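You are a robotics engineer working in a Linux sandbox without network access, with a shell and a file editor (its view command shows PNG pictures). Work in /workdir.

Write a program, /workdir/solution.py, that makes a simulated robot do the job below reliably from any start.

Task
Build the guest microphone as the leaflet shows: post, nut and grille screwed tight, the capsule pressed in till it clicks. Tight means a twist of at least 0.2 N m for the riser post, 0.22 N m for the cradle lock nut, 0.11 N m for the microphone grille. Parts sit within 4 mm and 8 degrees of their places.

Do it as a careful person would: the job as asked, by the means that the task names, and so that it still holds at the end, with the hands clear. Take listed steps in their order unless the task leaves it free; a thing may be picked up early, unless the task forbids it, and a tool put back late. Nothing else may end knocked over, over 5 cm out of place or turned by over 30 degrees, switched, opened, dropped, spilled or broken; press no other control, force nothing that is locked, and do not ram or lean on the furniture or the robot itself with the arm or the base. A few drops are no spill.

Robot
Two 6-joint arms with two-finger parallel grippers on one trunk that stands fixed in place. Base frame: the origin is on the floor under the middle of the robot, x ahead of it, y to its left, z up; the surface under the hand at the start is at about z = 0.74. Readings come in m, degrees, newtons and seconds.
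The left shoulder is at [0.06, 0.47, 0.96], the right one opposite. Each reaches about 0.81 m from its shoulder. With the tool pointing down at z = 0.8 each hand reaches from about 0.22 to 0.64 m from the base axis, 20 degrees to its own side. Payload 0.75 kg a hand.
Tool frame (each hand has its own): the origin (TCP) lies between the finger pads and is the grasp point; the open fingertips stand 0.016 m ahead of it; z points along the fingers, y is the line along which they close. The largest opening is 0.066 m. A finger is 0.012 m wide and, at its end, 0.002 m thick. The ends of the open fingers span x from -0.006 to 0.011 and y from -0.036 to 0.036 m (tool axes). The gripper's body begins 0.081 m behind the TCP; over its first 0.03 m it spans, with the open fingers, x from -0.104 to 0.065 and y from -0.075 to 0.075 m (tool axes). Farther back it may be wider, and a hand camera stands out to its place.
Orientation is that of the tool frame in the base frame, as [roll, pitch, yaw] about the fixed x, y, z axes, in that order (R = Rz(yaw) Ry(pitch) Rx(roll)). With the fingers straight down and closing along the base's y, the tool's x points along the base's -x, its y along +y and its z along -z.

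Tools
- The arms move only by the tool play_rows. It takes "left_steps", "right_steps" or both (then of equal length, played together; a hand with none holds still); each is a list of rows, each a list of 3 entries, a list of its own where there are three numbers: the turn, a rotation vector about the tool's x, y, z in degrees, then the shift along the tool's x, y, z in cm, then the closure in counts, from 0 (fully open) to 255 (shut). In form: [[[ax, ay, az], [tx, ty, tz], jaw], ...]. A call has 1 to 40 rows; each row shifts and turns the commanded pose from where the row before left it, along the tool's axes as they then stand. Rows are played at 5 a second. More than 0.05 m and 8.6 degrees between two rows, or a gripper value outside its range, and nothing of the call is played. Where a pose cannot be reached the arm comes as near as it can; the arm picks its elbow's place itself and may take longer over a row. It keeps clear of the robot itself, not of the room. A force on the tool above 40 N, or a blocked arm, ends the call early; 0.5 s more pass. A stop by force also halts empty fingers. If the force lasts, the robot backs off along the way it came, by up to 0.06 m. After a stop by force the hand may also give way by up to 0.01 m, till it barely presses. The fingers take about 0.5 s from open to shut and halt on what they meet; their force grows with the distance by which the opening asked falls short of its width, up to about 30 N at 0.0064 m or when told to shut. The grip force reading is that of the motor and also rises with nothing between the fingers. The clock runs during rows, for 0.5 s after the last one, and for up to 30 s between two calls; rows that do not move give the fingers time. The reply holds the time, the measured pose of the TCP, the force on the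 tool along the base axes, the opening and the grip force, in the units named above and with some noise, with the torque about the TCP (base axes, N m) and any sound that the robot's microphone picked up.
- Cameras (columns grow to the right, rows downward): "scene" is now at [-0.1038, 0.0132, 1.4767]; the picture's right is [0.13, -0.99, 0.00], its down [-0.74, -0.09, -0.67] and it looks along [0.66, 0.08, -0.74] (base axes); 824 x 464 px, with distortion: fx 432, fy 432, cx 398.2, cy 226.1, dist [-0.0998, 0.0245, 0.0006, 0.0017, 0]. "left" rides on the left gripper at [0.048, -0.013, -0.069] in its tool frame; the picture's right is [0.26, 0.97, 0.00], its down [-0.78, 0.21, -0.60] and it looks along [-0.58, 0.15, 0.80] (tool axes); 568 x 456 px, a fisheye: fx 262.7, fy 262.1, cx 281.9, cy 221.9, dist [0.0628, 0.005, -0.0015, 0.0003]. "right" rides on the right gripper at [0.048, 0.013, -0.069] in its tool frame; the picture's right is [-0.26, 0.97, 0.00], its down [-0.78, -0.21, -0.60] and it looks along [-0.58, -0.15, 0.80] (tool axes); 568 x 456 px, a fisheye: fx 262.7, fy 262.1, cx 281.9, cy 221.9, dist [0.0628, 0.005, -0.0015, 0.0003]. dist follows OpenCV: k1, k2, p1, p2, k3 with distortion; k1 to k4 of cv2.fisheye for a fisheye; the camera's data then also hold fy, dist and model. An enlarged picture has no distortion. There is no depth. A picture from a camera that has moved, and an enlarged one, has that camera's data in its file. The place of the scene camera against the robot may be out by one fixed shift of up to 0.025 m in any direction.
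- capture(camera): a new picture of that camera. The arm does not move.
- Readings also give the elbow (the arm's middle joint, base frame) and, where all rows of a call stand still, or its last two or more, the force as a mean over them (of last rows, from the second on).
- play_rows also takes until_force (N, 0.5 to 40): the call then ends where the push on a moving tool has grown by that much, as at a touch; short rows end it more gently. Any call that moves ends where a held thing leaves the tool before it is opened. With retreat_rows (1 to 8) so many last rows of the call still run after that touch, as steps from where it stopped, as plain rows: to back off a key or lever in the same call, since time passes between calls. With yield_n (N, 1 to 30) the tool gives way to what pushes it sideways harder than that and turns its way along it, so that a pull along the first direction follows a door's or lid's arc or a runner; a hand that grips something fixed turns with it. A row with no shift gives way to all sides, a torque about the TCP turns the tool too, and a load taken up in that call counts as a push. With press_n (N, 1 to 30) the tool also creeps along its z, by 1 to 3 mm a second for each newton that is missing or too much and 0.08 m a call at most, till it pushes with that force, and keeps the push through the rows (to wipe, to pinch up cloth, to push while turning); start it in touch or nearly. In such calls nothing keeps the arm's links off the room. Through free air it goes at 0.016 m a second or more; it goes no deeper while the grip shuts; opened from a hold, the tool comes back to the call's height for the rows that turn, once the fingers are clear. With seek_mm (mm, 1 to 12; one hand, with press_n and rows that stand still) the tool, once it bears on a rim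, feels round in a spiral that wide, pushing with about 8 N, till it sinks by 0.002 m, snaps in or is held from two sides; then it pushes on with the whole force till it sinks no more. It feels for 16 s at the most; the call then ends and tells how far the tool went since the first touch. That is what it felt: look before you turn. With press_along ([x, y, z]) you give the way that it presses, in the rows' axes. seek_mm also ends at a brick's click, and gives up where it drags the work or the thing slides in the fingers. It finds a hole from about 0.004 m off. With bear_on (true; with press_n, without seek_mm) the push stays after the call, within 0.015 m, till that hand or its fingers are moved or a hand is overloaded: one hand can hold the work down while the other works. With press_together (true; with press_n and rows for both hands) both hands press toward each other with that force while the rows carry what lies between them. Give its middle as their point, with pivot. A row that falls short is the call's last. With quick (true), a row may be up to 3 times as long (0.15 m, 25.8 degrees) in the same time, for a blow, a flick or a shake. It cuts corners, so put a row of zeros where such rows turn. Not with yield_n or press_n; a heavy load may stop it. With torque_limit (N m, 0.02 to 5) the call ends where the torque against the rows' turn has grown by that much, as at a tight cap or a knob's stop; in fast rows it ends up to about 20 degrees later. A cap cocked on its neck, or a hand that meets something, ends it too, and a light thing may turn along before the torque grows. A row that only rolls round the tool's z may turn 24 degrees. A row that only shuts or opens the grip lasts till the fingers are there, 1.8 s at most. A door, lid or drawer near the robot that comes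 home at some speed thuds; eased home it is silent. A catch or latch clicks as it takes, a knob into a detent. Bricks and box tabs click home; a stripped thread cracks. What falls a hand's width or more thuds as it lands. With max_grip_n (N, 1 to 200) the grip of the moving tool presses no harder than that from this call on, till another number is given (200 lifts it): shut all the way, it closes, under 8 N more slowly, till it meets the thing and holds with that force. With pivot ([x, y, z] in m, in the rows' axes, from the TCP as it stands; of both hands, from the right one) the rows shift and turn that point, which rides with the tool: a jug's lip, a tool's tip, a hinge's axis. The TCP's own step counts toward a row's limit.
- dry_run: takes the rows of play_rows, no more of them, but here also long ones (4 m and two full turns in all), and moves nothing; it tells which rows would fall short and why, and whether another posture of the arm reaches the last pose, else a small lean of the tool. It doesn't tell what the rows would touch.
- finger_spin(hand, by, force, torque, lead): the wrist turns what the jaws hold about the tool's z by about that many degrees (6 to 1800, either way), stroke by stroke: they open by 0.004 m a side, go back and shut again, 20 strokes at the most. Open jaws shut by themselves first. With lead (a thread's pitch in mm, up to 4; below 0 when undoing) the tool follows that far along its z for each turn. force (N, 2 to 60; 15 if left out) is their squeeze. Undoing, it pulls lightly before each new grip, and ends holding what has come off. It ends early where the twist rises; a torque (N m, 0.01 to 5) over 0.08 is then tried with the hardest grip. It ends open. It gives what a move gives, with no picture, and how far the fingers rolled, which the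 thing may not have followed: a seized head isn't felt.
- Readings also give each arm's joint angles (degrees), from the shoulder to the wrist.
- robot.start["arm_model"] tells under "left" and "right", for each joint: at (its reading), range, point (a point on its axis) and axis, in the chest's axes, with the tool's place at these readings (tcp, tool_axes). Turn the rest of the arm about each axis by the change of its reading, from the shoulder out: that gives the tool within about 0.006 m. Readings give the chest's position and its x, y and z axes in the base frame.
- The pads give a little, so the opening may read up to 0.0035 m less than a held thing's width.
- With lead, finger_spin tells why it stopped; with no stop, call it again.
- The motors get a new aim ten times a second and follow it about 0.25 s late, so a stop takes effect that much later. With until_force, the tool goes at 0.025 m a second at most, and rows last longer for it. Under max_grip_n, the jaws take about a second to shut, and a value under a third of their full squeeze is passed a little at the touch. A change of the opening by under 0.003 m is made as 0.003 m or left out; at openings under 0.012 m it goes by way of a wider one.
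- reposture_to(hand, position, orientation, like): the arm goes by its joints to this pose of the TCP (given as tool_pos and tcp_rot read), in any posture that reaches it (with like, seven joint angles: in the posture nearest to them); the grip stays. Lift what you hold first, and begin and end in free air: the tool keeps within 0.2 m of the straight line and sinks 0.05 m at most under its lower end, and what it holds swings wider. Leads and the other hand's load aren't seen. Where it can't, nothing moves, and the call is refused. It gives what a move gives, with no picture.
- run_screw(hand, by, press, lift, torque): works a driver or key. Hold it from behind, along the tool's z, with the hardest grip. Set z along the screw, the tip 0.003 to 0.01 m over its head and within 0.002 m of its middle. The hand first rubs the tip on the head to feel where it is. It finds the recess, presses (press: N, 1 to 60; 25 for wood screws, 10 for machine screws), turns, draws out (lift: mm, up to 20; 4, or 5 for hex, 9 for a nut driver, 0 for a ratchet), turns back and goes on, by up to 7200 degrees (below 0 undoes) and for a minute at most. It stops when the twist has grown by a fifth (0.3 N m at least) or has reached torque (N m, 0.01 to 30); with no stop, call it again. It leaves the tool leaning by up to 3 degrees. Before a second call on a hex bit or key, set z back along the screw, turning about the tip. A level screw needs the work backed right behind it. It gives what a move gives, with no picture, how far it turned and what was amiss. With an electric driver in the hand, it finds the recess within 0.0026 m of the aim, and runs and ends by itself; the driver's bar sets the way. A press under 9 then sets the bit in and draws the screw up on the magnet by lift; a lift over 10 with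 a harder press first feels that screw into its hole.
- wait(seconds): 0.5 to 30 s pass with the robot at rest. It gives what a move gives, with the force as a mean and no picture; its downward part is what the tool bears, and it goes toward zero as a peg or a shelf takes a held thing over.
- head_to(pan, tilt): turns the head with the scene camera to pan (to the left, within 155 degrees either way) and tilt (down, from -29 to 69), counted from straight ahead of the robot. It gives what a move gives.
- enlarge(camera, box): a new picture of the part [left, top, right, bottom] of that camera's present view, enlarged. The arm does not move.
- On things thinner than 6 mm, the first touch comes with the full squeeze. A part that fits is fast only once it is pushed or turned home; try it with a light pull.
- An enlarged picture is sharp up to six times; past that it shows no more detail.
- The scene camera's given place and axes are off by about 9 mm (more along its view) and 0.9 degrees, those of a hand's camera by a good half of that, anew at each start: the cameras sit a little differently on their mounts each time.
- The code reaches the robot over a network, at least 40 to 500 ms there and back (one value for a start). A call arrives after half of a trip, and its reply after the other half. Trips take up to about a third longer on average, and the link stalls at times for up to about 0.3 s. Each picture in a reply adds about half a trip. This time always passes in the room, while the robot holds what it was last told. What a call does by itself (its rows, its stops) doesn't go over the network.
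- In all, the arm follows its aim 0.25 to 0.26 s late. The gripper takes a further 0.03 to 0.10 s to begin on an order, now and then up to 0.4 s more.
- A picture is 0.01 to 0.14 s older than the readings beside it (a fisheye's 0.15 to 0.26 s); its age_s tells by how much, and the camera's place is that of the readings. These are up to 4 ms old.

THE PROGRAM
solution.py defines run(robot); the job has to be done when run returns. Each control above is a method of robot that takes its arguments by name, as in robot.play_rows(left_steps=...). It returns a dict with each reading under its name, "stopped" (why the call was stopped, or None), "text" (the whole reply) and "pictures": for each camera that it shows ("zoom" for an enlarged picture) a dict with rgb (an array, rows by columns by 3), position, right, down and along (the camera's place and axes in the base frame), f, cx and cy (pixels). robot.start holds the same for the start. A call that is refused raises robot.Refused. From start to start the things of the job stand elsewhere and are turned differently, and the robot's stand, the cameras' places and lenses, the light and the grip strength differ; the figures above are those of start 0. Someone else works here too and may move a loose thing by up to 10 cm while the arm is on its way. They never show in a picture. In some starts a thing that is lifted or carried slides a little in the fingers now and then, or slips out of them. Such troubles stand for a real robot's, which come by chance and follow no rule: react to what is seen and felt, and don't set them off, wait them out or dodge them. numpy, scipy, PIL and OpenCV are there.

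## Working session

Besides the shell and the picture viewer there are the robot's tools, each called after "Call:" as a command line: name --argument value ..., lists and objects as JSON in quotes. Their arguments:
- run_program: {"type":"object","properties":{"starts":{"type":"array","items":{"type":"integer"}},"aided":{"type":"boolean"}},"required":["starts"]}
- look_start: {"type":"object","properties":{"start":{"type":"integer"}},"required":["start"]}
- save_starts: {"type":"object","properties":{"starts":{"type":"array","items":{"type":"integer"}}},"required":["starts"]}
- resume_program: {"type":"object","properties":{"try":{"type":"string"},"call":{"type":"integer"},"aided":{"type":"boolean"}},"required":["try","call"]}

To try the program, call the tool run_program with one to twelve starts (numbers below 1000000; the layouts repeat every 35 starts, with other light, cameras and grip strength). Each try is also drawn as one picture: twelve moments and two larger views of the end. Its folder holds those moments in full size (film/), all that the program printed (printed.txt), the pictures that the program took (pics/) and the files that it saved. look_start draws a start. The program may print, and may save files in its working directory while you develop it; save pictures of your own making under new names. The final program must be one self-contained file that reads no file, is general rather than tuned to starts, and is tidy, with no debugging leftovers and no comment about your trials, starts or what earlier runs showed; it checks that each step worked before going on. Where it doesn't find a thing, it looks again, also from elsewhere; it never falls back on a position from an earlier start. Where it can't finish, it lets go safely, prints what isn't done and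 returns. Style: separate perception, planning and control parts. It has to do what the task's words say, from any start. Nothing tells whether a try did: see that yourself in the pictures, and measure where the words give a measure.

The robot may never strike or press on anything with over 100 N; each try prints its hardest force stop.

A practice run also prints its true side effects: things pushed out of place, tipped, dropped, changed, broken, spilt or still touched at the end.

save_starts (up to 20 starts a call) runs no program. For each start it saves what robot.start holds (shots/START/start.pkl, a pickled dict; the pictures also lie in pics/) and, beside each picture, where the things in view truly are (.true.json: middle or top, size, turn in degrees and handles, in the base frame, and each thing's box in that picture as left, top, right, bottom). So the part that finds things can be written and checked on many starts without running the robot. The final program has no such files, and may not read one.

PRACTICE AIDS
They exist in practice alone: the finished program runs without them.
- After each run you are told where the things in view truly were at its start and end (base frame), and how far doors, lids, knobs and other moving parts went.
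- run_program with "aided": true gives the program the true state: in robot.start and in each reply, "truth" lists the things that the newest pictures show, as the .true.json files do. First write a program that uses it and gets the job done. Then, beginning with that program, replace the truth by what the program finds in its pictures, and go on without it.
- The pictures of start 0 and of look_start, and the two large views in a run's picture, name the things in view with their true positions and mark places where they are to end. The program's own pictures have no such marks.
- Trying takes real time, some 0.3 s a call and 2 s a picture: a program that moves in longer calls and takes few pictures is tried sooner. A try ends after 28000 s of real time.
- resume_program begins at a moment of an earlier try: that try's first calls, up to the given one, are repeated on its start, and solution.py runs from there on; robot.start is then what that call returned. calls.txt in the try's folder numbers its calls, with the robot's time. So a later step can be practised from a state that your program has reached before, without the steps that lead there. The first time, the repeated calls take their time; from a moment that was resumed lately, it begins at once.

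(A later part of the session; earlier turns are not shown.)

Call:
run_program --starts '[1]' --aided true

```text
start 1: the program ran to its end; ended at 70 s after 75 calls; force stops 0; side effects: none; picture: runs/004_start1/film.png
truly, at the start (base frame, m): red damping washer middle [0.437, 0.155, 0.754], turned -72.0 degrees; grey shock cradle middle [0.385, 0.301, 0.759], turned -90.0 degrees; red cradle bush middle [0.575, 0.292, 0.762], turned -12.0 degrees; microphone barrel middle [0.505, -0.136, 0.809], turned -90.0 degrees; teal station flag middle [0.351, -0.199, 0.766], turned 57.0 degrees; yellow marker ring middle [0.358, -0.409, 0.755], turned -116.0 degrees; foam windscreen middle [0.644, 0.12, 0.772], turned -108.0 degrees; riser post middle [0.573, 0.202, 0.761], turned -12.0 degrees; cradle lock nut middle [0.453, 0.212, 0.756], turned -151.0 degrees; microphone capsule middle [0.396, -0.055, 0.762], turned -3.0 degrees; microphone grille middle [0.481, -0.363, 0.774], turned -2.0 degrees; beige parts board middle [0.465, -0.015, 0.76], turned -90.0 degrees; cast microphone foot middle [0.505, -0.015, 0.772], turned -90.0 degrees
truly, at the end (base frame, m): red damping washer middle [0.437, 0.155, 0.754], turned -72.0 degrees; grey shock cradle middle [0.385, 0.301, 0.759], turned -90.0 degrees; red cradle bush middle [0.575, 0.292, 0.762], turned -12.0 degrees; microphone barrel middle [0.505, -0.136, 0.809], turned -90.0 degrees; teal station flag middle [0.351, -0.199, 0.766], turned 57.0 degrees; yellow marker ring middle [0.358, -0.409, 0.755], turned -116.0 degrees; foam windscreen middle [0.644, 0.12, 0.772], turned -108.0 degrees; riser post middle [0.573, 0.202, 0.761], turned -12.0 degrees; cradle lock nut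 middle [0.453, 0.212, 0.756], turned -151.0 degrees; microphone capsule middle [0.396, -0.055, 0.762], turned -3.0 degrees; microphone grille middle [0.481, -0.363, 0.774], turned -2.0 degrees; cast microphone foot middle [0.505, -0.015, 0.772], turned -90.0 degrees; beige parts board middle [0.465, -0.015, 0.76], turned -90.0 degrees; microphone leaflet middle [0.847, 0.317, 0.873], turned -92.0 degrees; teal t-shirt middle [0.669, -0.584, 0.776], its own corners (two of the hem, then the upper outer ends) [[0.745, -0.587, 0.741], [0.662, -0.613, 0.741], [0.642, -0.495, 0.75], [0.724, -0.65, 0.741]], the middle of its top edge [0.586, -0.526, 0.742], 17% lying open
1.7, -0.8, -0.6] None []
left dt 0.6 54.3 cmd [0.45  0.184 0.9  ] err [  2.3  31.7 -60.7] [-14.4 -36.6 -37. ] [2.1, -0.6, -0.9] None []
left dt 0.5 55.0 cmd [0.45  0.183 0.9  ] err [  1.1  30.7 -60.5] [-14.6 -36.6 -36.9] [0.5, -0.5, -0.8] None []
left dt 0.5 55.9 cmd [0.45  0.182 0.9  ] err [  1.   31.4 -60.4] [-14.5 -36.7 -36.9] [1.4, -0.7, -0.4] None []
left dt 0.7 56.7 cmd [0.45  0.181 0.9  ] err [  0.4  31.2 -60.2] [-14.5 -36.7 -37. ] [0.6, -0.8, -0.8] None []
left dt 0.7 57.5 cmd [0.45 0.18 0.9 ] err [  0.3  31.9 -60.2] [-14.5 -36.7 -36.9] [1.9, 0.2, -0.8] None []
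left dt 0.9 58.3 cmd [0.45  0.18  0.901] err [  0.   31.7 -61.3] [-14.5 -36.7 -36.9] [2.1, -0.9, -1.3] None []
left dt 0.6 59.0 cmd [0.45  0.18  0.902] err [ -0.5  31.8 -62.3] [-14.5 -36.6 -37. ] [2.0, -0.9, -2.0] None []
left dt 0.7 59.8 cmd [0.45  0.18  0.903] err [ -0.9  32.7 -64.1] [-14.4 -36.4 -36.9] [2.4, -1.3, -2.2] None []
left dt 0.7 60.6 cmd [0.45  0.18  0.904] err [ -1.8  33.3 -64.9] [-14.4 -36.4 -36.9] [2.8, -1.4, -2.4] None []
left dt 0.6 61.4 cmd [0.45  0.18  0.905] err [ -2.   33.4 -64.5] [-14.4 -36.5 -36.9] [2.4, -1.4, -1.8] None []
left dt 0.8 62.2 cmd [0.45  0.18  0.906] err [ -2.6  33.9 -64.6] [-14.4 -36.5 -36.9] [2.8, -1.9, -0.7] None []
left dt 0.7 63.0 cmd [0.45  0.18  0.907] err [ -3.3  34.3 -64.4] [-14.3 -36.5 -37. ] [2.2, -2.9, -1.7] None []
left dt 1.0 63.8 cmd [0.45  0.18  0.908] err [ -3.3  34.8 -64.4] [-14.3 -36.6 -36.9] [1.6, -1.7, -0.6] None []
left dt 0.6 64.5 cmd [0.45  0.18  0.907] err [ -3.3  34.8 -63.3] [-14.3 -36.5 -36.9] [2.0, -1.3, -1.3] None []
left dt 0.7 65.3 cmd [0.45  0.18  0.906] err [ -3.4  34.8 -62.2] [-14.3 -36.5 -36.9] [1.8, -0.3, -0.2] None []
left dt 0.7 66.1 cmd [0.45  0.18  0.905] err [ -3.3  34.6 -61. ] [-14.3 -36.6 -36.9] [0.4, -0.8, -0.4] None []
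left dt 0.6 66.9 cmd [0.45  0.18  0.904] err [ -3.3  34.2 -59.9] [-14.4 -36.7 -36.9] [0.3, 0.3, 0.7] None []
left dt 0.6 67.7 cmd [0.45  0.18  0.903] err [ -3.1  34.1 -58.7] [-14.4 -36.7 -36.8] [0.0, 0.2, 0.7] None []
left dt 0.8 68.7 cmd [0.45  0.18  0.902] err [ -2.5  33.5 -57.1] [-14.4 -36.9 -37. ] [-1.2, 1.4, 1.8] None []
left dt 1.2 69.5 cmd [0.45  0.18  0.901] err [ -2.1  33.1 -55.7] [-14.6 -37.1 -36.9] [-1.0, 0.9, 0.9] None []
left dt 0.7 70.3 cmd [0.45 0.18 0.9 ] err [ -2.1  33.  -55.6] [-14.6 -37.  -36.9] [-1.5, 1.4, 0.9] None []
left hand would fall short: row 12, 13, 14 (row 12: the arm is stretched; short by 0.023 m and 0.0 degrees; no clear posture reaches the last pose from here)
```

```bash
cd /workdir; ls runs/004_start1 runs/004_start1/pics; cat runs/004_start1/printed.txt
```

```text
runs/004_start1:
calls.txt
film
film.png
log.pkl
pics
printed.txt
solution.py

runs/004_start1/pics:
000_left.json
000_left.png
000_right.json
000_right.png
000_scene.json
000_scene.png
004_left.json
004_left.png
006_left.json
006_left.png
008_left.json
008_left.png
011_left.json
011_left.png
013_left.json
013_left.png
016_left.json
016_left.png
018_left.json
018_left.png
021_left.json
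021_left.png
023_left.json
023_left.png
025_left.json
025_left.png
028_left.json
028_left.png
/workdir/runs/004_start1 ['.link', 'solution.py', 'printed.txt', 'pics']
right dt 2.3 2.6 cmd [ 0.35 -0.45  1.  ] err [ 2.5  2.8 -2.9] [ 0.6  0.1 -0. ] [1.8, 0.0, -0.4] None []
time_s: 2.6
left_tool_pos: [0.2429, 0.6613, 0.9993]
left_tcp_rot: [-179.1, -1.0, 180.0]
left_ft_force: [-0.4, 0.5, -0.8]
left_moment: [0.01, -0.05, 0.01]
left_finger_gap: 0.066
left_finger_force: 0.1
left_joint angles: [-46.2, -15.6, 0.0, 118.3, -0.2, 78.6, -46.2]
left_elbow: [0.0439, 0.453, 1.265]
right_tool_pos: [0.3525, -0.4472, 0.9971]
right_tcp_rot: [179.4, -0.1, -180.0]
right_ft_force: [1.8, 0.0, -0.4]
right_moment: [-0.01, -0.11, 0.0]
right_finger_gap: 0.066
right_finger_force: 0.0
right_joint angles: [4.0, -10.9, 0.0, 114.2, 0.6, 76.8, 3.9]
right_elbow: [0.0619, -0.47, 1.266]
right joints allow a turn about the tool's z of: [170.0, -170.0]
chest position: [-0.0001, -0.0001, 0.9599]
chest axes: [[1.0, 0.0, 0.0], [0.0, 1.0, 0.0], [0.0, 0.0, 1.0]]
head pan, tilt: [7.8, 46.9]
dict_keys(['stopped', 'text', 'time_s', 'left_tool_pos', 'left_tcp_rot', 'left_ft_force', 'left_moment', 'left_finger_gap', 'left_finger_force', 'left_joint angles', 'left_elbow', 'right_tool_pos', 'right_tcp_rot', 'right_ft_force', 'right_moment', 'right_finger_gap', 'right_finger_force', 'right_joint angles', 'right_elbow', "right joints allow a turn about the tool's z of", 'chest position', 'chest axes', 'head pan, tilt', 'truth', 'pictures', 'dt'])
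left dt 2.6 6.2 cmd [0.4  0.25 0.92] err [ 0.1  4.6 -2.9] [0.7 0.4 0.1] [-2.1, 1.1, 0.5] None []
cap 1.5508484840393066
left dt 1.3 7.7 cmd [0.5  0.25 0.88] err [-0.2  3.5 -4.4] [0.7 0.5 0.3] [-3.2, 0.9, -0.5] None []
cap 0.8771324157714844
left dt 1.6 9.9 cmd [0.5  0.05 0.9 ] err [-0.1 27.9 -9.5] [ 0.8  0.1 -0.3] [-1.9, 0.9, 0.6] None []
cap 1.05531644821167
left dt 1.7 12.1 cmd [0.5  0.05 0.9 ] err [ -2.6  31.3 -26.7] [2.1 1.3 0.2] [1.8, -1.8, -1.2] None []
cap 1.4445290565490723
left dt 1.3 14.2 cmd [0.5  0.05 0.9 ] err [ -1.7  30.9 -20.3] [1.8 0.8 0.4] [2.7, -2.5, 0.4] None []
cap 1.0923852920532227
left dt 3.6 19.0 cmd [0.5  0.05 0.9 ] err [ -1.6  30.7 -20.1] [ 1.7  1.  -0.4] [-1.7, 1.2, -0.7] None []
cap 1.3096930980682373
left dt 1.5 21.4 cmd [0.62 0.25 0.9 ] err [-0.9 29.8 -3.9] [ 0.5 -0.3  0.1] [-3.5, 1.1, 0.0] None []
cap 0.9588649272918701
left dt 1.8 24.1 cmd [0.4  0.35 0.85] err [ 0.1 27.8 -9.4] [ 0.8  0.9 -0.1] [3.4, -0.6, -0.4] None []
cap 1.350389003753662
left dt 1.4 26.0 cmd [0.45 0.18 0.85] err [-2.  31.6 -7. ] [ 0.9  0.1 -0.3] [-3.1, 1.3, 1.3] None []
cap 0.9284026622772217
left dt 2.1 28.6 cmd [0.45 0.18 0.85] err [ -0.6  29.7 -13.6] [3.6 5.9 5. ] [1.5, -0.6, -1.6] None []
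cap 0.9459531307220459
left dt 0.7 29.7 cmd [0.45 0.18 0.88] err [ -1.1  29.6 -43.1] [33.1 38.2  4.1] [2.5, -0.4, -2.6] None []
cap 1.300194263458252
left dt 0.8 30.6 cmd [0.45 0.18 0.9 ] err [ -3.2  33.9 -66.1] [-14.4 -35.9 -36.8] [2.2, -1.0, -1.7] None []
left dt 0.7 31.4 cmd [0.45 0.18 0.9 ] err [ -3.1  33.8 -65.9] [-14.4 -36.  -36.9] [1.3, -0.3, -1.2] None []
left dt 0.6 32.2 cmd [0.45 0.18 0.9 ] err [ -3.1  33.8 -65.6] [-14.3 -36.  -36.9] [1.1, -0.9, -1.7] None []
left dt 0.6 33.0 cmd [0.451 0.18  0.9  ] err [ -4.1  33.9 -65.6] [-14.2 -35.9 -36.9] [0.1, -0.9, -1.0] None []
left dt 0.6 33.8 cmd [0.452 0.18  0.9  ] err [ -5.2  34.  -65.3] [-14.2 -35.9 -36.9] [0.5, 0.3, -0.6] None []
left dt 0.7 34.5 cmd [0.453 0.18  0.9  ] err [ -4.9  33.5 -64.5] [-14.2 -35.9 -36.8] [0.2, 1.0, -0.5] None []
left dt 0.7 35.3 cmd [0.454 0.18  0.9  ] err [ -5.7  33.4 -64.2] [-14.2 -35.9 -36.8] [0.6, -0.2, -1.7] None []
left dt 1.0 36.1 cmd [0.455 0.18  0.9  ] err [ -5.2  33.  -62.7] [-14.2 -36.  -36.9] [-0.1, 0.9, 0.0] None []
left dt 0.6 36.9 cmd [0.456 0.18  0.9  ] err [ -5.6  32.4 -61.8] [-14.1 -36.1 -36.8] [-0.4, 0.5, -0.8] None []
left dt 0.6 37.7 cmd [0.457 0.18  0.9  ] err [ -5.3  31.8 -60.7] [-14.1 -36.2 -36.7] [0.2, 0.7, -0.8] None []
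left dt 0.7 38.5 cmd [0.458 0.18  0.9  ] err [ -5.9  31.4 -60. ] [-14.  -36.2 -36.8] [-0.5, 0.1, -0.3] None []
left dt 0.7 39.3 cmd [0.457 0.18  0.9  ] err [ -4.8  31.3 -59.7] [-14.1 -36.3 -36.8] [-1.3, -0.4, -0.1] None []
left dt 0.6 40.1 cmd [0.456 0.18  0.9  ] err [ -3.4  30.8 -59.4] [-14.1 -36.4 -36.7] [0.2, -0.2, 0.4] None []
left dt 0.6 40.9 cmd [0.455 0.18  0.9  ] err [ -2.2  29.8 -58.7] [-14.2 -36.7 -37. ] [1.3, -1.7, -0.6] None []
left dt 1.2 41.6 cmd [0.454 0.18  0.9  ] err [ -1.1  29.5 -58.3] [-14.3 -36.7 -36.9] [2.3, -1.4, -0.9] None []
left dt 0.7 42.4 cmd [0.453 0.18  0.9  ] err [  0.2  29.3 -58.1] [-14.4 -36.8 -36.9] [2.1, -0.9, -0.3] None []
left dt 0.7 43.2 cmd [0.452 0.18  0.9  ] err [  0.4  29.7 -58.8] [-14.5 -36.8 -36.9] [2.6, -1.1, -1.0] None []
left dt 0.6 44.0 cmd [0.451 0.18  0.9  ] err [  0.4  30.1 -59.4] [-14.5 -36.8 -36.9] [1.6, -1.5, -0.8] None []
left dt 0.5 44.8 cmd [0.45 0.18 0.9 ] err [  1.   30.3 -59.7] [-14.5 -36.8 -37. ] [1.6, -1.0, -1.4] None []
left dt 0.6 45.6 cmd [0.45  0.181 0.9  ] err [  0.8  29.9 -60.5] [-14.5 -36.8 -37.2] [1.4, -0.6, -1.1] None []
left dt 0.7 46.4 cmd [0.45  0.182 0.9  ] err [  1.1  29.9 -60.4] [-14.4 -36.8 -37.1] [1.4, -1.6, -0.9] None []
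left dt 1.1 47.2 cmd [0.45  0.183 0.9  ] err [  2.1  30.4 -60.3] [-14.3 -36.9 -37. ] [1.1, -1.0, -1.1] None []
left dt 0.6 47.9 cmd [0.45  0.184 0.9  ] err [  2.4  29.9 -60.3] [-14.3 -36.9 -36.9] [0.9, -0.6, -1.1] None []
left dt 0.5 48.7 cmd [0.45  0.185 0.9  ] err [  2.8  30.  -60.5] [-14.3 -36.9 -36.9] [0.8, -0.8, -0.9] None []
left dt 0.5 49.5 cmd [0.45  0.186 0.9  ] err [  2.8  29.3 -60.5] [-14.3 -36.9 -37.1] [0.4, 0.3, -1.4] None []
left dt 0.6 50.3 cmd [0.45  0.187 0.9  ] err [  3.5  29.6 -60.4] [-14.3 -36.9 -37. ] [0.3, -0.7, -1.3] None []
left dt 0.6 51.1 cmd [0.45  0.188 0.9  ] err [  3.6  29.  -60.4] [-14.3 -36.9 -37. ] [0.3, -0.6, -0.6] None []
left dt 0.7 51.9 cmd [0.45  0.187 0.9  ] err [  3.6  30.  -60.3] [-14.3 -36.9 -37. ] [0.3, -0.9, -0.9] None []
left dt 1.1 52.7 cmd [0.45  0.186 0.9  ] err [  3.5  31.1 -60.6] [-14.3 -36.6 -36.9] [0.9, -0.7, 0.0] None []
left dt 0.7 53.5 cmd [0.45  0.185 0.9  ] err [  2.9  31.5 -60.7] [-14.3 -36.6 -36.9] [1.7, -0.8, -0.6] None []
left dt 0.6 54.3 cmd [0.45  0.184 0.9  ] err [  2.3  31.7 -60.7] [-14.4 -36.6 -37. ] [2.1, -0.6, -0.9] None []
left dt 0.5 55.0 cmd [0.45  0.183 0.9  ] err [  1.1  30.7 -60.5] [-14.6 -36.6 -36.9] [0.5, -0.5, -0.8] None []
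left dt 0.5 55.9 cmd [0.45  0.182 0.9  ] err [  1.   31.4 -60.4] [-14.5 -36.7 -36.9] [1.4, -0.7, -0.4] None []
left dt 0.7 56.7 cmd [0.45  0.181 0.9  ] err [  0.4  31.2 -60.2] [-14.5 -36.7 -37. ] [0.6, -0.8, -0.8] None []
left dt 0.7 57.5 cmd [0.45 0.18 0.9 ] err [  0.3  31.9 -60.2] [-14.5 -36.7 -36.9] [1.9, 0.2, -0.8] None []
left dt 0.9 58.3 cmd [0.45  0.18  0.901] err [  0.   31.7 -61.3] [-14.5 -36.7 -36.9] [2.1, -0.9, -1.3] None []
left dt 0.6 59.0 cmd [0.45  0.18  0.902] err [ -0.5  31.8 -62.3] [-14.5 -36.6 -37. ] [2.0, -0.9, -2.0] None []
left dt 0.7 59.8 cmd [0.45  0.18  0.903] err [ -0.9  32.7 -64.1] [-14.4 -36.4 -36.9] [2.4, -1.3, -2.2] None []
left dt 0.7 60.6 cmd [0.45  0.18  0.904] err [ -1.8  33.3 -64.9] [-14.4 -36.4 -36.9] [2.8, -1.4, -2.4] None []
left dt 0.6 61.4 cmd [0.45  0.18  0.905] err [ -2.   33.4 -64.5] [-14.4 -36.5 -36.9] [2.4, -1.4, -1.8] None []
left dt 0.8 62.2 cmd [0.45  0.18  0.906] err [ -2.6  33.9 -64.6] [-14.4 -36.5 -36.9] [2.8, -1.9, -0.7] None []
left dt 0.7 63.0 cmd [0.45  0.18  0.907] err [ -3.3  34.3 -64.4] [-14.3 -36.5 -37. ] [2.2, -2.9, -1.7] None []
left dt 1.0 63.8 cmd [0.45  0.18  0.908] err [ -3.3  34.8 -64.4] [-14.3 -36.6 -36.9] [1.6, -1.7, -0.6] None []
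left dt 0.6 64.5 cmd [0.45  0.18  0.907] err [ -3.3  34.8 -63.3] [-14.3 -36.5 -36.9] [2.0, -1.3, -1.3] None []
left dt 0.7 65.3 cmd [0.45  0.18  0.906] err [ -3.4  34.8 -62.2] [-14.3 -36.5 -36.9] [1.8, -0.3, -0.2] None []
left dt 0.7 66.1 cmd [0.45  0.18  0.905] err [ -3.3  34.6 -61. ] [-14.3 -36.6 -36.9] [0.4, -0.8, -0.4] None []
left dt 0.6 66.9 cmd [0.45  0.18  0.904] err [ -3.3  34.2 -59.9] [-14.4 -36.7 -36.9] [0.3, 0.3, 0.7] None []
left dt 0.6 67.7 cmd [0.45  0.18  0.903] err [ -3.1  34.1 -58.7] [-14.4 -36.7 -36.8] [0.0, 0.2, 0.7] None []
left dt 0.8 68.7 cmd [0.45  0.18  0.902] err [ -2.5  33.5 -57.1] [-14.4 -36.9 -37. ] [-1.2, 1.4, 1.8] None []
left dt 1.2 69.5 cmd [0.45  0.18  0.901] err [ -2.1  33.1 -55.7] [-14.6 -37.1 -36.9] [-1.0, 0.9, 0.9] None []
left dt 0.7 70.3 cmd [0.45 0.18 0.9 ] err [ -2.1  33.  -55.6] [-14.6 -37.  -36.9] [-1.5, 1.4, 0.9] None []
left hand would fall short: row 12, 13, 14 (row 12: the arm is stretched; short by 0.023 m and 0.0 degrees; no clear posture reaches the last pose from here)
```

```bash
cd /workdir; python3 - <<'EOF'
import pickle
L=pickle.load(open('runs/004_start1/log.pkl','rb'))
for i,(n,k,r) in enumerate(L[:26]):
    if n=='play_rows':
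        extra=[l for l in r['text'].split('\n') if not l.startswith(('time_s','left_','right_','chest','head'))]
        print(i+1,len(k.get('left_steps',[])),r['left_joint angles'],extra)
print(L[2][2]['text'][-300:]); print(L[2][2]['truth'][:2] if isinstance(L[2][2]['truth'],list) else L[2][2]['truth'].keys())
print(L[2][2]['pictures'])
EOF
cat runs/004_start1/calls.txt | head -12
```

```text
1 0 [-46.2, -15.6, 0.0, 118.3, -0.2, 78.6, -46.2] ["right joints allow a turn about the tool's z of: [170.0, -170.0]"]
2 15 [32.5, 13.9, 0.0, 99.6, -0.4, 67.2, 32.7] ["left joints allow a turn about the tool's z of: [200.0, -140.0]"]
4 4 [26.4, 32.7, 0.0, 77.8, -0.4, 70.4, 26.7] ["left joints allow a turn about the tool's z of: [200.0, -140.0]"]
6 7 [41.9, 64.5, 0.0, 15.0, -0.5, 101.1, 41.5] ['left hand out of reach, approached as far as the arm can: row 7 (row 7: the arm is stretched; short by 0.028 m and 0.0 degrees)', "left joints allow a turn about the tool's z of: [210.0, -130.0]"]
8 7 [41.9, 63.7, 0.0, 20.0, -0.7, 98.8, -3.0] ["left joints allow a turn about the tool's z of: [170.0, -170.0]"]
10 7 [41.9, 63.7, 0.0, 18.7, -0.8, 99.5, -47.9] ["left joints allow a turn about the tool's z of: [120.0, -220.0]"]
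12 20 [41.8, 63.8, 0.0, 18.5, -0.6, 99.5, 86.3] ["left joints allow a turn about the tool's z of: [260.0, -80.0]"]
14 8 [19.0, 64.0, 0.0, 14.9, -0.6, 101.0, 19.0] ["left joints allow a turn about the tool's z of: [20.0, -30.0]"]
16 9 [15.5, 13.9, 0.0, 117.1, -0.7, 50.2, 15.8] ["left joints allow a turn about the tool's z of: [190.0, -160.0]"]
18 6 [33.9, 30.9, 0.0, 87.8, -0.7, 61.9, 33.9] ["left joints allow a turn about the tool's z of: [210.0, -140.0]"]
20 9 [31.0, 19.1, 0.0, 121.1, 73.1, 6.9, -79.2] ["left hand out of reach, approached as far as the arm can: row 9 (row 9: the arm can't take that pose from this posture; short by 0.0 m and 6.0 degrees)", "left joints allow a turn about the tool's z of: [100.0, -260.0]"]
22 7 [30.9, 19.0, 0.0, 122.1, 90.9, 6.8, -97.0] ["left hand out of reach, approached as far as the arm can: row 1 (row 1: the arm can't take that pose from this posture; short by 0.003 m and 5.0 degrees)", "left joints allow a turn about the tool's z of: [80.0, -280.0]"]
24 15 [30.9, 18.9, 0.0, 122.1, 76.2, 6.3, -81.4] ["left hand out of reach, approached as far as the arm can: row 1 (row 1: the arm can't take that pose from this posture; short by 0.001 m and 5.0 degrees)", "left joints allow a turn about the tool's z of: [100.0, -260.0]"]
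25 1 [30.9, 18.9, 0.0, 122.1, 76.0, 6.3, -81.4] ["left joints allow a turn about the tool's z of: [100.0, -260.0]"]
26 1 [30.9, 18.8, 0.0, 122.1, 76.0, 6.3, -81.4] ["left joints allow a turn about the tool's z of: [100.0, -260.0]"]
taken
[{'name': 'red damping washer', 'centre': [0.437, 0.155, 0.754], 'size': [0.034, 0.034, 0.009], 'yaw': -72.0, 'tilt': 0, 'foot_top_z': [0.75, 0.759]}, {'name': 'grey shock cradle', 'centre': [0.385, 0.301, 0.759], 'size': [0.149, 0.045, 0.018], 'yaw': -90.0, 'tilt': 0, 'foot_top_z': [0.75, 0.768]}]
{'left': {'position': array([0.3534, 0.2399, 0.9871]), 'right': array([-0.257 ,  0.9663,  0.013 ]), 'down': array([0.7795, 0.1994, 0.5938]), 'along': array([ 0.5713,  0.1627, -0.8045]), 'f': 262.7, 'cx': 281.9, 'cy': 221.9, 'fy': 262.1, 'dist': array([ 0.0628,  0.005 , -0.0015,  0.0003]), 'model': 'fisheye', 'age_s': 0.219}}
1 2.6 s play_rows
2 6.2 s play_rows
3 6.3 s capture
4 7.7 s play_rows
5 7.8 s capture
6 9.9 s play_rows
7 9.9 s capture
8 12.1 s play_rows
9 12.1 s capture
10 14.2 s play_rows
11 14.2 s capture
12 19.0 s play_rows
```

View /workdir/runs/004_start1/pics/008_left.png

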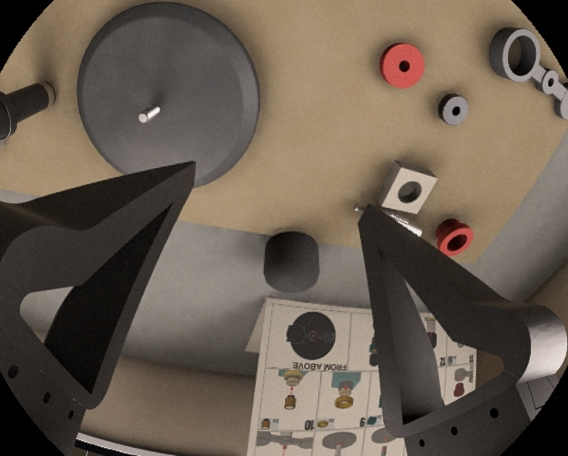

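```bash
mkdir -p /workdir/dev && cd /workdir/dev
cat > xl.py <<'EOF'
import numpy as np, pickle, time, os
from scipy.spatial.transform import Rotation as Rot
def pose(r,h):
    T=np.eye(4);T[:3,:3]=Rot.from_euler('xyz',r[h+'_tcp_rot'],degrees=True).as_matrix();T[:3,3]=r[h+'_tool_pos'];return T
def Rz(a): return Rot.from_euler('z',a,degrees=True).as_matrix()
def Ry(a): return Rot.from_euler('y',a,degrees=True).as_matrix()
def tp(p,az=0,lean=0,roll=0):
    T=np.eye(4);T[:3,:3]=Rz(az)@Ry(180-lean)@Rz(roll);T[:3,3]=p;return T
SH={'left':np.array([.06,.47,.96]),'right':np.array([.06,-.47,.96])}
def azto(h,p): return np.degrees(np.arctan2(p[1]-SH[h][1],p[0]-SH[h][0]))
L1,L2,L3,OFF=np.hypot(.3,.06),.3,.1997,np.degrees(np.arctan2(.06,.3))
def fk(h,q):
    a,s,e,b,w,c=q
    R=Rz(a); p=SH[h]+R@Ry(s+OFF)@[0,0,L1]; R=R@Ry(s+e); p=p+R[:,2]*L2
    R=R@Rz(b)@Ry(w)@Rz(c); T=np.eye(4);T[:3,:3]=R;T[:3,3]=p+R[:,2]*L3; return T
def ik(h,T):
    w=T[:3,3]-T[:3,2]*L3-SH[h]; a=np.degrees(np.arctan2(w[1],w[0])); d=np.linalg.norm(w)
    c=(d*d-L1*L1-L2*L2)/(2*L1*L2)
    if abs(c)>1: return None
    bend=np.arccos(c); s=np.degrees(np.arctan2(np.hypot(w[0],w[1]),w[2])-np.arctan2(L2*np.sin(bend),L1+L2*np.cos(bend)))-OFF
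    e=np.degrees(bend)+OFF
    b,wp,c=Rot.from_matrix((Rz(a)@Ry(s+e)).T@T[:3,:3]).as_euler('ZYZ',degrees=True)
    return np.array([a,s,e,b,wp,c])
def rows(A,B,jaw,step=0.03,ang=7):
    rv=Rot.from_matrix(A[:3,:3].T@B[:3,:3]).as_rotvec()
    d=B[:3,3]-A[:3,3]
    n=max(1,int(np.ceil(max(np.linalg.norm(d)/step,np.degrees(np.linalg.norm(rv))/ang))))
    out=[]
    for i in range(n):
        R=A[:3,:3]@Rot.from_rotvec(rv*i/n).as_matrix()
        out.append([list(np.degrees(rv/n)),list(R.T@d/n*100),jaw])
    return out
def extra(r): return [l for l in r['text'].split('\n') if not l.startswith(('time_s','left_','right_','chest','head','left joints','right joints'))]
class X:
    def __init__(s,robot):
        s.robot=robot; s.log=[]; s.cmd={h:pose(robot.start,h) for h in SH}; s.jaw={h:0 for h in SH}; s.r=robot.start; s.f=open('dbg.txt','w')
    def p(s,*a): print(*a,file=s.f,flush=True)
    def call(s,n,tag=None,**k):
        r=getattr(s.robot,n)(**k)
        s.log.append(dict(n=n,k=k,r=r,tag=tag,cmd={h:s.cmd[h].copy() for h in SH}))
        if 'left_tool_pos' in r: s.r=r
        return r
    def go(s,h,T,jaw=None,step=.03,ang=7,still=0,**k):
        if jaw is not None: s.jaw[h]=jaw
        R=rows(s.cmd[h],T,s.jaw[h],step,ang)+[[[0,0,0],[0,0,0],s.jaw[h]]]*still; s.cmd[h]=T
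        r=s.call('play_rows',**{h+'_steps':R},**k)
        M=pose(r,h)
        s.p(len(s.log),h,r['time_s'],T[:3,3].round(4),'err',((M[:3,3]-T[:3,3])*1000).round(1),Rot.from_matrix(M[:3,:3]@T[:3,:3].T).as_rotvec(degrees=True).round(1),r[h+'_ft_force'],r[h+'_moment'],r[h+'_finger_gap'],extra(r))
        if r['stopped'] or 'out of reach' in r['text']: s.cmd[h]=M
        return r
    def save(s): pickle.dump(s.log,open('log.pkl','wb'))
def project(cam,P):
    Q=(np.atleast_2d(P)-cam['position'])@np.array([cam['right'],cam['down'],cam['along']]).T
    m=cam.get('model'); k=cam.get('dist')
    if m=='fisheye':
        r=np.hypot(Q[:,0],Q[:,1]); t=np.arctan2(r,Q[:,2]); t2=t*t; d=t*(1+t2*(k[0]+t2*(k[1]+t2*(k[2]+t2*k[3]))))/np.maximum(r,1e-9); x,y=Q[:,0]*d,Q[:,1]*d
    else:
        x,y=Q[:,0]/Q[:,2],Q[:,1]/Q[:,2]
        if m=='radial':
            r2=x*x+y*y; g=1+r2*(k[0]+r2*(k[1]+r2*k[4])); x,y=x*g+2*k[2]*x*y+k[3]*(r2+2*x*x),y*g+k[2]*(r2+2*y*y)+2*k[3]*x*y
    return np.stack([x*cam['f']+cam['cx'],y*cam.get('fy',cam['f'])+cam['cy']],1)
EOF
cd /workdir; cp dev/xl.py solution.py; cat >> solution.py <<'EOF'
def run(robot):
    x=X(robot); t0=time.time()
    print(os.path.exists('/workdir/dev/xl.py'), os.cpu_count(), time.time())
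    x.go('left',tp([0.2,0.62,1.05])); x.go('right',tp([0.2,-0.62,1.05]))
    x.call('head_to',pan=0,tilt=50)
    r=x.call('capture',camera='scene',tag='scene'); cam=r['pictures']['scene']
    T={t['name']:t for t in r['truth']}
    for n,t in T.items():
        if 'box' in t: pass
    for n,t in T.items():
        if 'board' in n or 'leaflet' in n or 'shirt' in n: continue
        u=project(cam,t['centre'])[0]
        x.call('enlarge',camera='scene',box=[int(u[0]-60),int(u[1]-34),int(u[0]+60),int(u[1]+34)],tag=n)
    # close views with the hand cameras
    for n,t in T.items():
        if 'board' in n or 'leaflet' in n or 'shirt' in n: continue
        c=np.array(t['centre']); h='left' if c[1]>0.0 else 'right'
        if n=='cast microphone foot': h='right'
        for az0,lean,dz in ((0,10,0.10),):
            az=azto(h,c); u=np.array([np.cos(np.radians(az)),np.sin(np.radians(az)),0])
            p=c-u*0.075; p[2]=0.90 if h=='right' else 0.84
            x.go(h,tp(p,az,lean))
            r=x.call('capture',camera=h,tag='h '+n); cam=r['pictures'][h]
            u=project(cam,c)[0]; w=70 if 'foot' not in n and 'cradle'!=n[-6:] and 'barrel' not in n else 130
            b=[max(0,int(u[0]-w)),max(0,int(u[1]-w*.8)),min(567,int(u[0]+w)),min(455,int(u[1]+w*.8))]
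            try: x.call('enlarge',camera=h,box=b,tag='hz '+n)
            except Exception as e: x.p(e)
            p[2]=0.93; x.go(h,tp(p,az,lean))
    x.go('left',tp([0.3,0.45,1.0])); x.go('right',tp([0.3,-0.3,1.0]))
    for j in (0,64,128,192,255):
        x.go('right',x.cmd['right'],jaw=j,still=3); x.call('capture',camera='right',tag='jaw %d'%j)
    x.save(); print(time.time()-t0)
EOF
```

```text
(no output)
```

Call:
run_program --starts '[1,4,19]' --aided true

```text
start 1: the program ran to its end; ended at 62 s after 71 calls; force stops 0; side effects: none; picture: runs/005_start1/film.png
truly, at the start (base frame, m): red damping washer middle [0.437, 0.155, 0.754], turned -72.0 degrees; grey shock cradle middle [0.385, 0.301, 0.759], turned -90.0 degrees; red cradle bush middle [0.575, 0.292, 0.762], turned -12.0 degrees; microphone barrel middle [0.505, -0.136, 0.809], turned -90.0 degrees; teal station flag middle [0.351, -0.199, 0.766], turned 57.0 degrees; yellow marker ring middle [0.358, -0.409, 0.755], turned -116.0 degrees; foam windscreen middle [0.644, 0.12, 0.772], turned -108.0 degrees; riser post middle [0.573, 0.202, 0.761], turned -12.0 degrees; cradle lock nut middle [0.453, 0.212, 0.756], turned -151.0 degrees; microphone capsule middle [0.396, -0.055, 0.762], turned -3.0 degrees; microphone grille middle [0.481, -0.363, 0.774], turned -2.0 degrees; beige parts board middle [0.465, -0.015, 0.76], turned -90.0 degrees; cast microphone foot middle [0.505, -0.015, 0.772], turned -90.0 degrees
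truly, at the end (base frame, m): red damping washer middle [0.437, 0.155, 0.754], turned -72.0 degrees; grey shock cradle middle [0.385, 0.301, 0.759], turned -90.0 degrees; red cradle bush middle [0.575, 0.292, 0.762], turned -12.0 degrees; microphone barrel middle [0.505, -0.136, 0.809], turned -90.0 degrees; teal station flag middle [0.351, -0.199, 0.766], turned 57.0 degrees; yellow marker ring middle [0.358, -0.409, 0.755], turned -116.0 degrees; foam windscreen middle [0.644, 0.12, 0.772], turned -108.0 degrees; riser post middle [0.573, 0.202, 0.761], turned -12.0 degrees; cradle lock nut middle [0.453, 0.212, 0.756], turned -151.0 degrees; microphone capsule middle [0.396, -0.055, 0.762], turned -3.0 degrees; microphone grille middle [0.481, -0.363, 0.774], turned -2.0 degrees; beige parts board middle [0.465, -0.015, 0.76], turned -90.0 degrees; cast microphone foot middle [0.505, -0.015, 0.772], turned -90.0 degrees
True 2 1798623251.7265892
81.50808596611023

start 4: the program ran to its end; ended at 73 s after 71 calls; force stops 0; side effects: none; picture: runs/005_start4/film.png
truly, at the start (base frame, m): red damping washer middle [0.435, 0.22, 0.754], turned 161.0 degrees; grey shock cradle middle [0.335, 0.351, 0.759], turned -90.0 degrees; red cradle bush middle [0.553, 0.235, 0.762], turned 129.0 degrees; microphone barrel middle [0.528, -0.149, 0.809], turned 146.0 degrees; teal station flag middle [0.396, -0.151, 0.766], turned 117.0 degrees; yellow marker ring middle [0.311, -0.373, 0.753], turned -32.0 degrees; foam windscreen middle [0.334, 0.192, 0.776], turned 34.0 degrees; riser post middle [0.39, 0.274, 0.761], turned -77.0 degrees; cradle lock nut middle [0.408, 0.364, 0.756], turned -126.0 degrees; microphone capsule middle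 [0.487, -0.362, 0.761], turned 52.0 degrees; microphone grille middle [0.618, -0.259, 0.761], turned 81.0 degrees; beige parts board middle [0.415, 0.035, 0.76], turned -90.0 degrees; cast microphone foot middle [0.455, 0.035, 0.772], turned -90.0 degrees; microphone leaflet middle [0.741, 0.432, 0.873], turned -80.0 degrees
truly, at the end (base frame, m): red damping washer middle [0.435, 0.22, 0.754], turned 161.0 degrees; grey shock cradle middle [0.335, 0.351, 0.759], turned -90.0 degrees; red cradle bush middle [0.553, 0.235, 0.762], turned 129.0 degrees; microphone barrel middle [0.528, -0.149, 0.809], turned 146.0 degrees; teal station flag middle [0.396, -0.151, 0.766], turned 117.0 degrees; yellow marker ring middle [0.311, -0.373, 0.753], turned -32.0 degrees; foam windscreen middle [0.334, 0.192, 0.776], turned 34.0 degrees; riser post middle [0.39, 0.274, 0.761], turned -77.0 degrees; cradle lock nut middle [0.408, 0.364, 0.756], turned -126.0 degrees; microphone capsule middle [0.487, -0.362, 0.761], turned 52.0 degrees; microphone grille middle [0.618, -0.259, 0.761], turned 81.0 degrees; beige parts board middle [0.415, 0.035, 0.76], turned -90.0 degrees; cast microphone foot middle [0.455, 0.035, 0.772], turned -90.0 degrees
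True 2 1798623251.5426774
90.66910719871521

start 19: the program ran to its end; ended at 68 s after 71 calls; force stops 0; side effects: none; picture: runs/005_start19/film.png
truly, at the start (base frame, m): red damping washer middle [0.542, 0.152, 0.754], turned 140.0 degrees; grey shock cradle middle [0.385, 0.301, 0.759], turned -90.0 degrees; red cradle bush middle [0.591, 0.286, 0.762], turned 28.0 degrees; microphone barrel middle [0.314, -0.253, 0.809], turned 119.0 degrees; teal station flag middle [0.452, -0.162, 0.766], turned -152.0 degrees; yellow marker ring middle [0.35, 0.003, 0.755], turned 132.0 degrees; foam windscreen middle [0.472, 0.257, 0.776], turned 8.0 degrees; riser post middle [0.409, 0.155, 0.761], turned 50.0 degrees; cradle lock nut middle [0.498, 0.336, 0.756], turned -164.0 degrees; microphone capsule middle [0.648, -0.163, 0.754], turned -23.0 degrees; microphone grille middle [0.67, -0.262, 0.76], turned 76.0 degrees; beige parts board middle [0.465, -0.015, 0.76], turned -90.0 degrees; cast microphone foot middle [0.505, -0.015, 0.772], turned -90.0 degrees
truly, at the end (base frame, m): red damping washer middle [0.542, 0.152, 0.754], turned 140.0 degrees; grey shock cradle middle [0.385, 0.301, 0.759], turned -90.0 degrees; red cradle bush middle [0.591, 0.286, 0.762], turned 28.0 degrees; microphone barrel middle [0.314, -0.253, 0.809], turned 119.0 degrees; teal station flag middle [0.452, -0.162, 0.766], turned -152.0 degrees; yellow marker ring middle [0.35, 0.003, 0.755], turned 132.0 degrees; foam windscreen middle [0.523, 0.274, 0.776], turned 19.0 degrees; riser post middle [0.41, 0.154, 0.761], turned -27.0 degrees; cradle lock nut middle [0.498, 0.336, 0.756], turned -164.0 degrees; microphone capsule middle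 [0.648, -0.163, 0.754], turned -23.0 degrees; microphone grille middle [0.67, -0.262, 0.76], turned 76.0 degrees; beige parts board middle [0.465, -0.015, 0.76], turned -90.0 degrees; cast microphone foot middle [0.505, -0.015, 0.772], turned -90.0 degrees
True 2 1798623250.9873953
87.28736019134521
```

```bash
cd /workdir; ls runs; grep -h "reach\|stop" runs/00[567]*/dbg.txt | cut -c1-250 | head
```

```text
002_start1
003_start1
004_start1
005_start1
005_start19
005_start4
```

```bash
cd /workdir; python3 - <<'EOF'
import pickle,cv2,numpy as np
L=pickle.load(open('runs/005_start1/log.pkl','rb'))
ims=[];hz=[];jw=[]
for e in L:
    if e['n']=='enlarge':
        p=e['r']['pictures']['zoom']; im=p['rgb'][:,:,::-1]
        if e['tag'].startswith('hz'): hz.append(im); print(e['tag'],im.shape,p['f'],p['cx'],p['cy'],p['along'])
        else: ims.append(im[:,212:612])
    if e['tag'] and e['tag'].startswith('jaw'): jw.append(e['r']['pictures']['right']['rgb'][:,:,::-1]); print(e['tag'],e['r']['right_finger_gap'],e['r']['right_finger_force'])
g=lambda l,n:np.vstack([np.hstack(l[i:i+n]) for i in range(0,len(l),n)])
cv2.imwrite('dev/v/a.png',g(ims,4)); cv2.imwrite('dev/v/b.png',cv2.resize(g(hz,4),None,fx=.75,fy=.75,interpolation=cv2.INTER_AREA)); cv2.imwrite('dev/v/c.png',g([jw[0],jw[2],jw[4]],3))
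EOF
```

```text
hz red damping washer (568, 568, 3) 1015.7 409.2 325.4 [ 0.6384 -0.3208 -0.6997]
hz grey shock cradle (568, 568, 3) 500.4 351.1 308.0 [ 0.6911 -0.1776 -0.7007]
hz red cradle bush (568, 568, 3) 1019.9 401.0 300.3 [ 0.7135 -0.0826 -0.6957]
hz microphone barrel (568, 568, 3) 494.7 235.8 343.5 [ 0.66    0.302  -0.6878]
hz teal station flag (568, 568, 3) 989.5 220.2 512.7 [ 0.6208  0.3636 -0.6946]
hz yellow marker ring (568, 568, 3) 984.8 249.7 539.6 [ 0.7232 -0.0018 -0.6907]
hz foam windscreen (568, 568, 3) 1012.3 421.3 237.2 [ 0.682  -0.2128 -0.6996]
hz riser post (568, 568, 3) 1015.7 413.4 249.8 [ 0.6777 -0.1719 -0.715 ]
hz cradle lock nut (568, 568, 3) 1019.0 409.1 300.0 [ 0.6619 -0.2393 -0.7104]
hz microphone capsule (568, 568, 3) 984.8 216.0 528.4 [ 0.5695  0.455  -0.6846]
hz microphone grille (568, 568, 3) 997.5 232.6 480.5 [ 0.7157  0.028  -0.6978]Traceback (most recent call last):
  File "<stdin>", line 9, in <module>
KeyError: 'right_finger_gap'
```

View /workdir/dev/v/a.png

```text
The path /workdir/dev/v/a.png does not exist. Please provide a valid path.
```

View /workdir/dev/v/b.png

```text
The path /workdir/dev/v/b.png does not exist. Please provide a valid path.
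```

View /workdir/dev/v/c.png

```text
The path /workdir/dev/v/c.png does not exist. Please provide a valid path.
```

```bash
cd /workdir; python3 - <<'EOF'
import pickle,cv2,numpy as np
L=pickle.load(open('runs/005_start1/log.pkl','rb'))
ims=[];hz=[];jw=[]
for i,e in enumerate(L):
    if e['n']=='enlarge':
        p=e['r']['pictures']['zoom']; im=p['rgb'][:,:,::-1]
        if e['tag'].startswith('hz'): hz.append(im)
        else: ims.append(im[:,212:612])
    if e['tag'] and e['tag'].startswith('jaw'): jw.append(e['r']['pictures']['right']['rgb'][:,:,::-1]); print(e['tag'],L[i-1]['r']['right_finger_gap'],L[i-1]['r']['right_finger_force'],list(e['r']))
def g(l,n):
    l=l+[l[0]*0]*(-len(l)%n); return np.vstack([np.hstack(l[i:i+n]) for i in range(0,len(l),n)])
cv2.imwrite('dev/v/a.png',g(ims,4)); cv2.imwrite('dev/v/b.png',cv2.resize(g(hz,4),None,fx=.7,fy=.7,interpolation=cv2.INTER_AREA)); cv2.imwrite('dev/v/c.png',g([jw[0],jw[2],jw[4]],3))
EOF
```

```text
jaw 0 0.066 0.0 ['stopped', 'text', 'taken', 'truth', 'pictures']
jaw 64 0.049 0.1 ['stopped', 'text', 'taken', 'truth', 'pictures']
jaw 128 0.0331 0.1 ['stopped', 'text', 'taken', 'truth', 'pictures']
jaw 192 0.0161 0.1 ['stopped', 'text', 'taken', 'truth', 'pictures']
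jaw 255 0.0 25.5 ['stopped', 'text', 'taken', 'truth', 'pictures']
```

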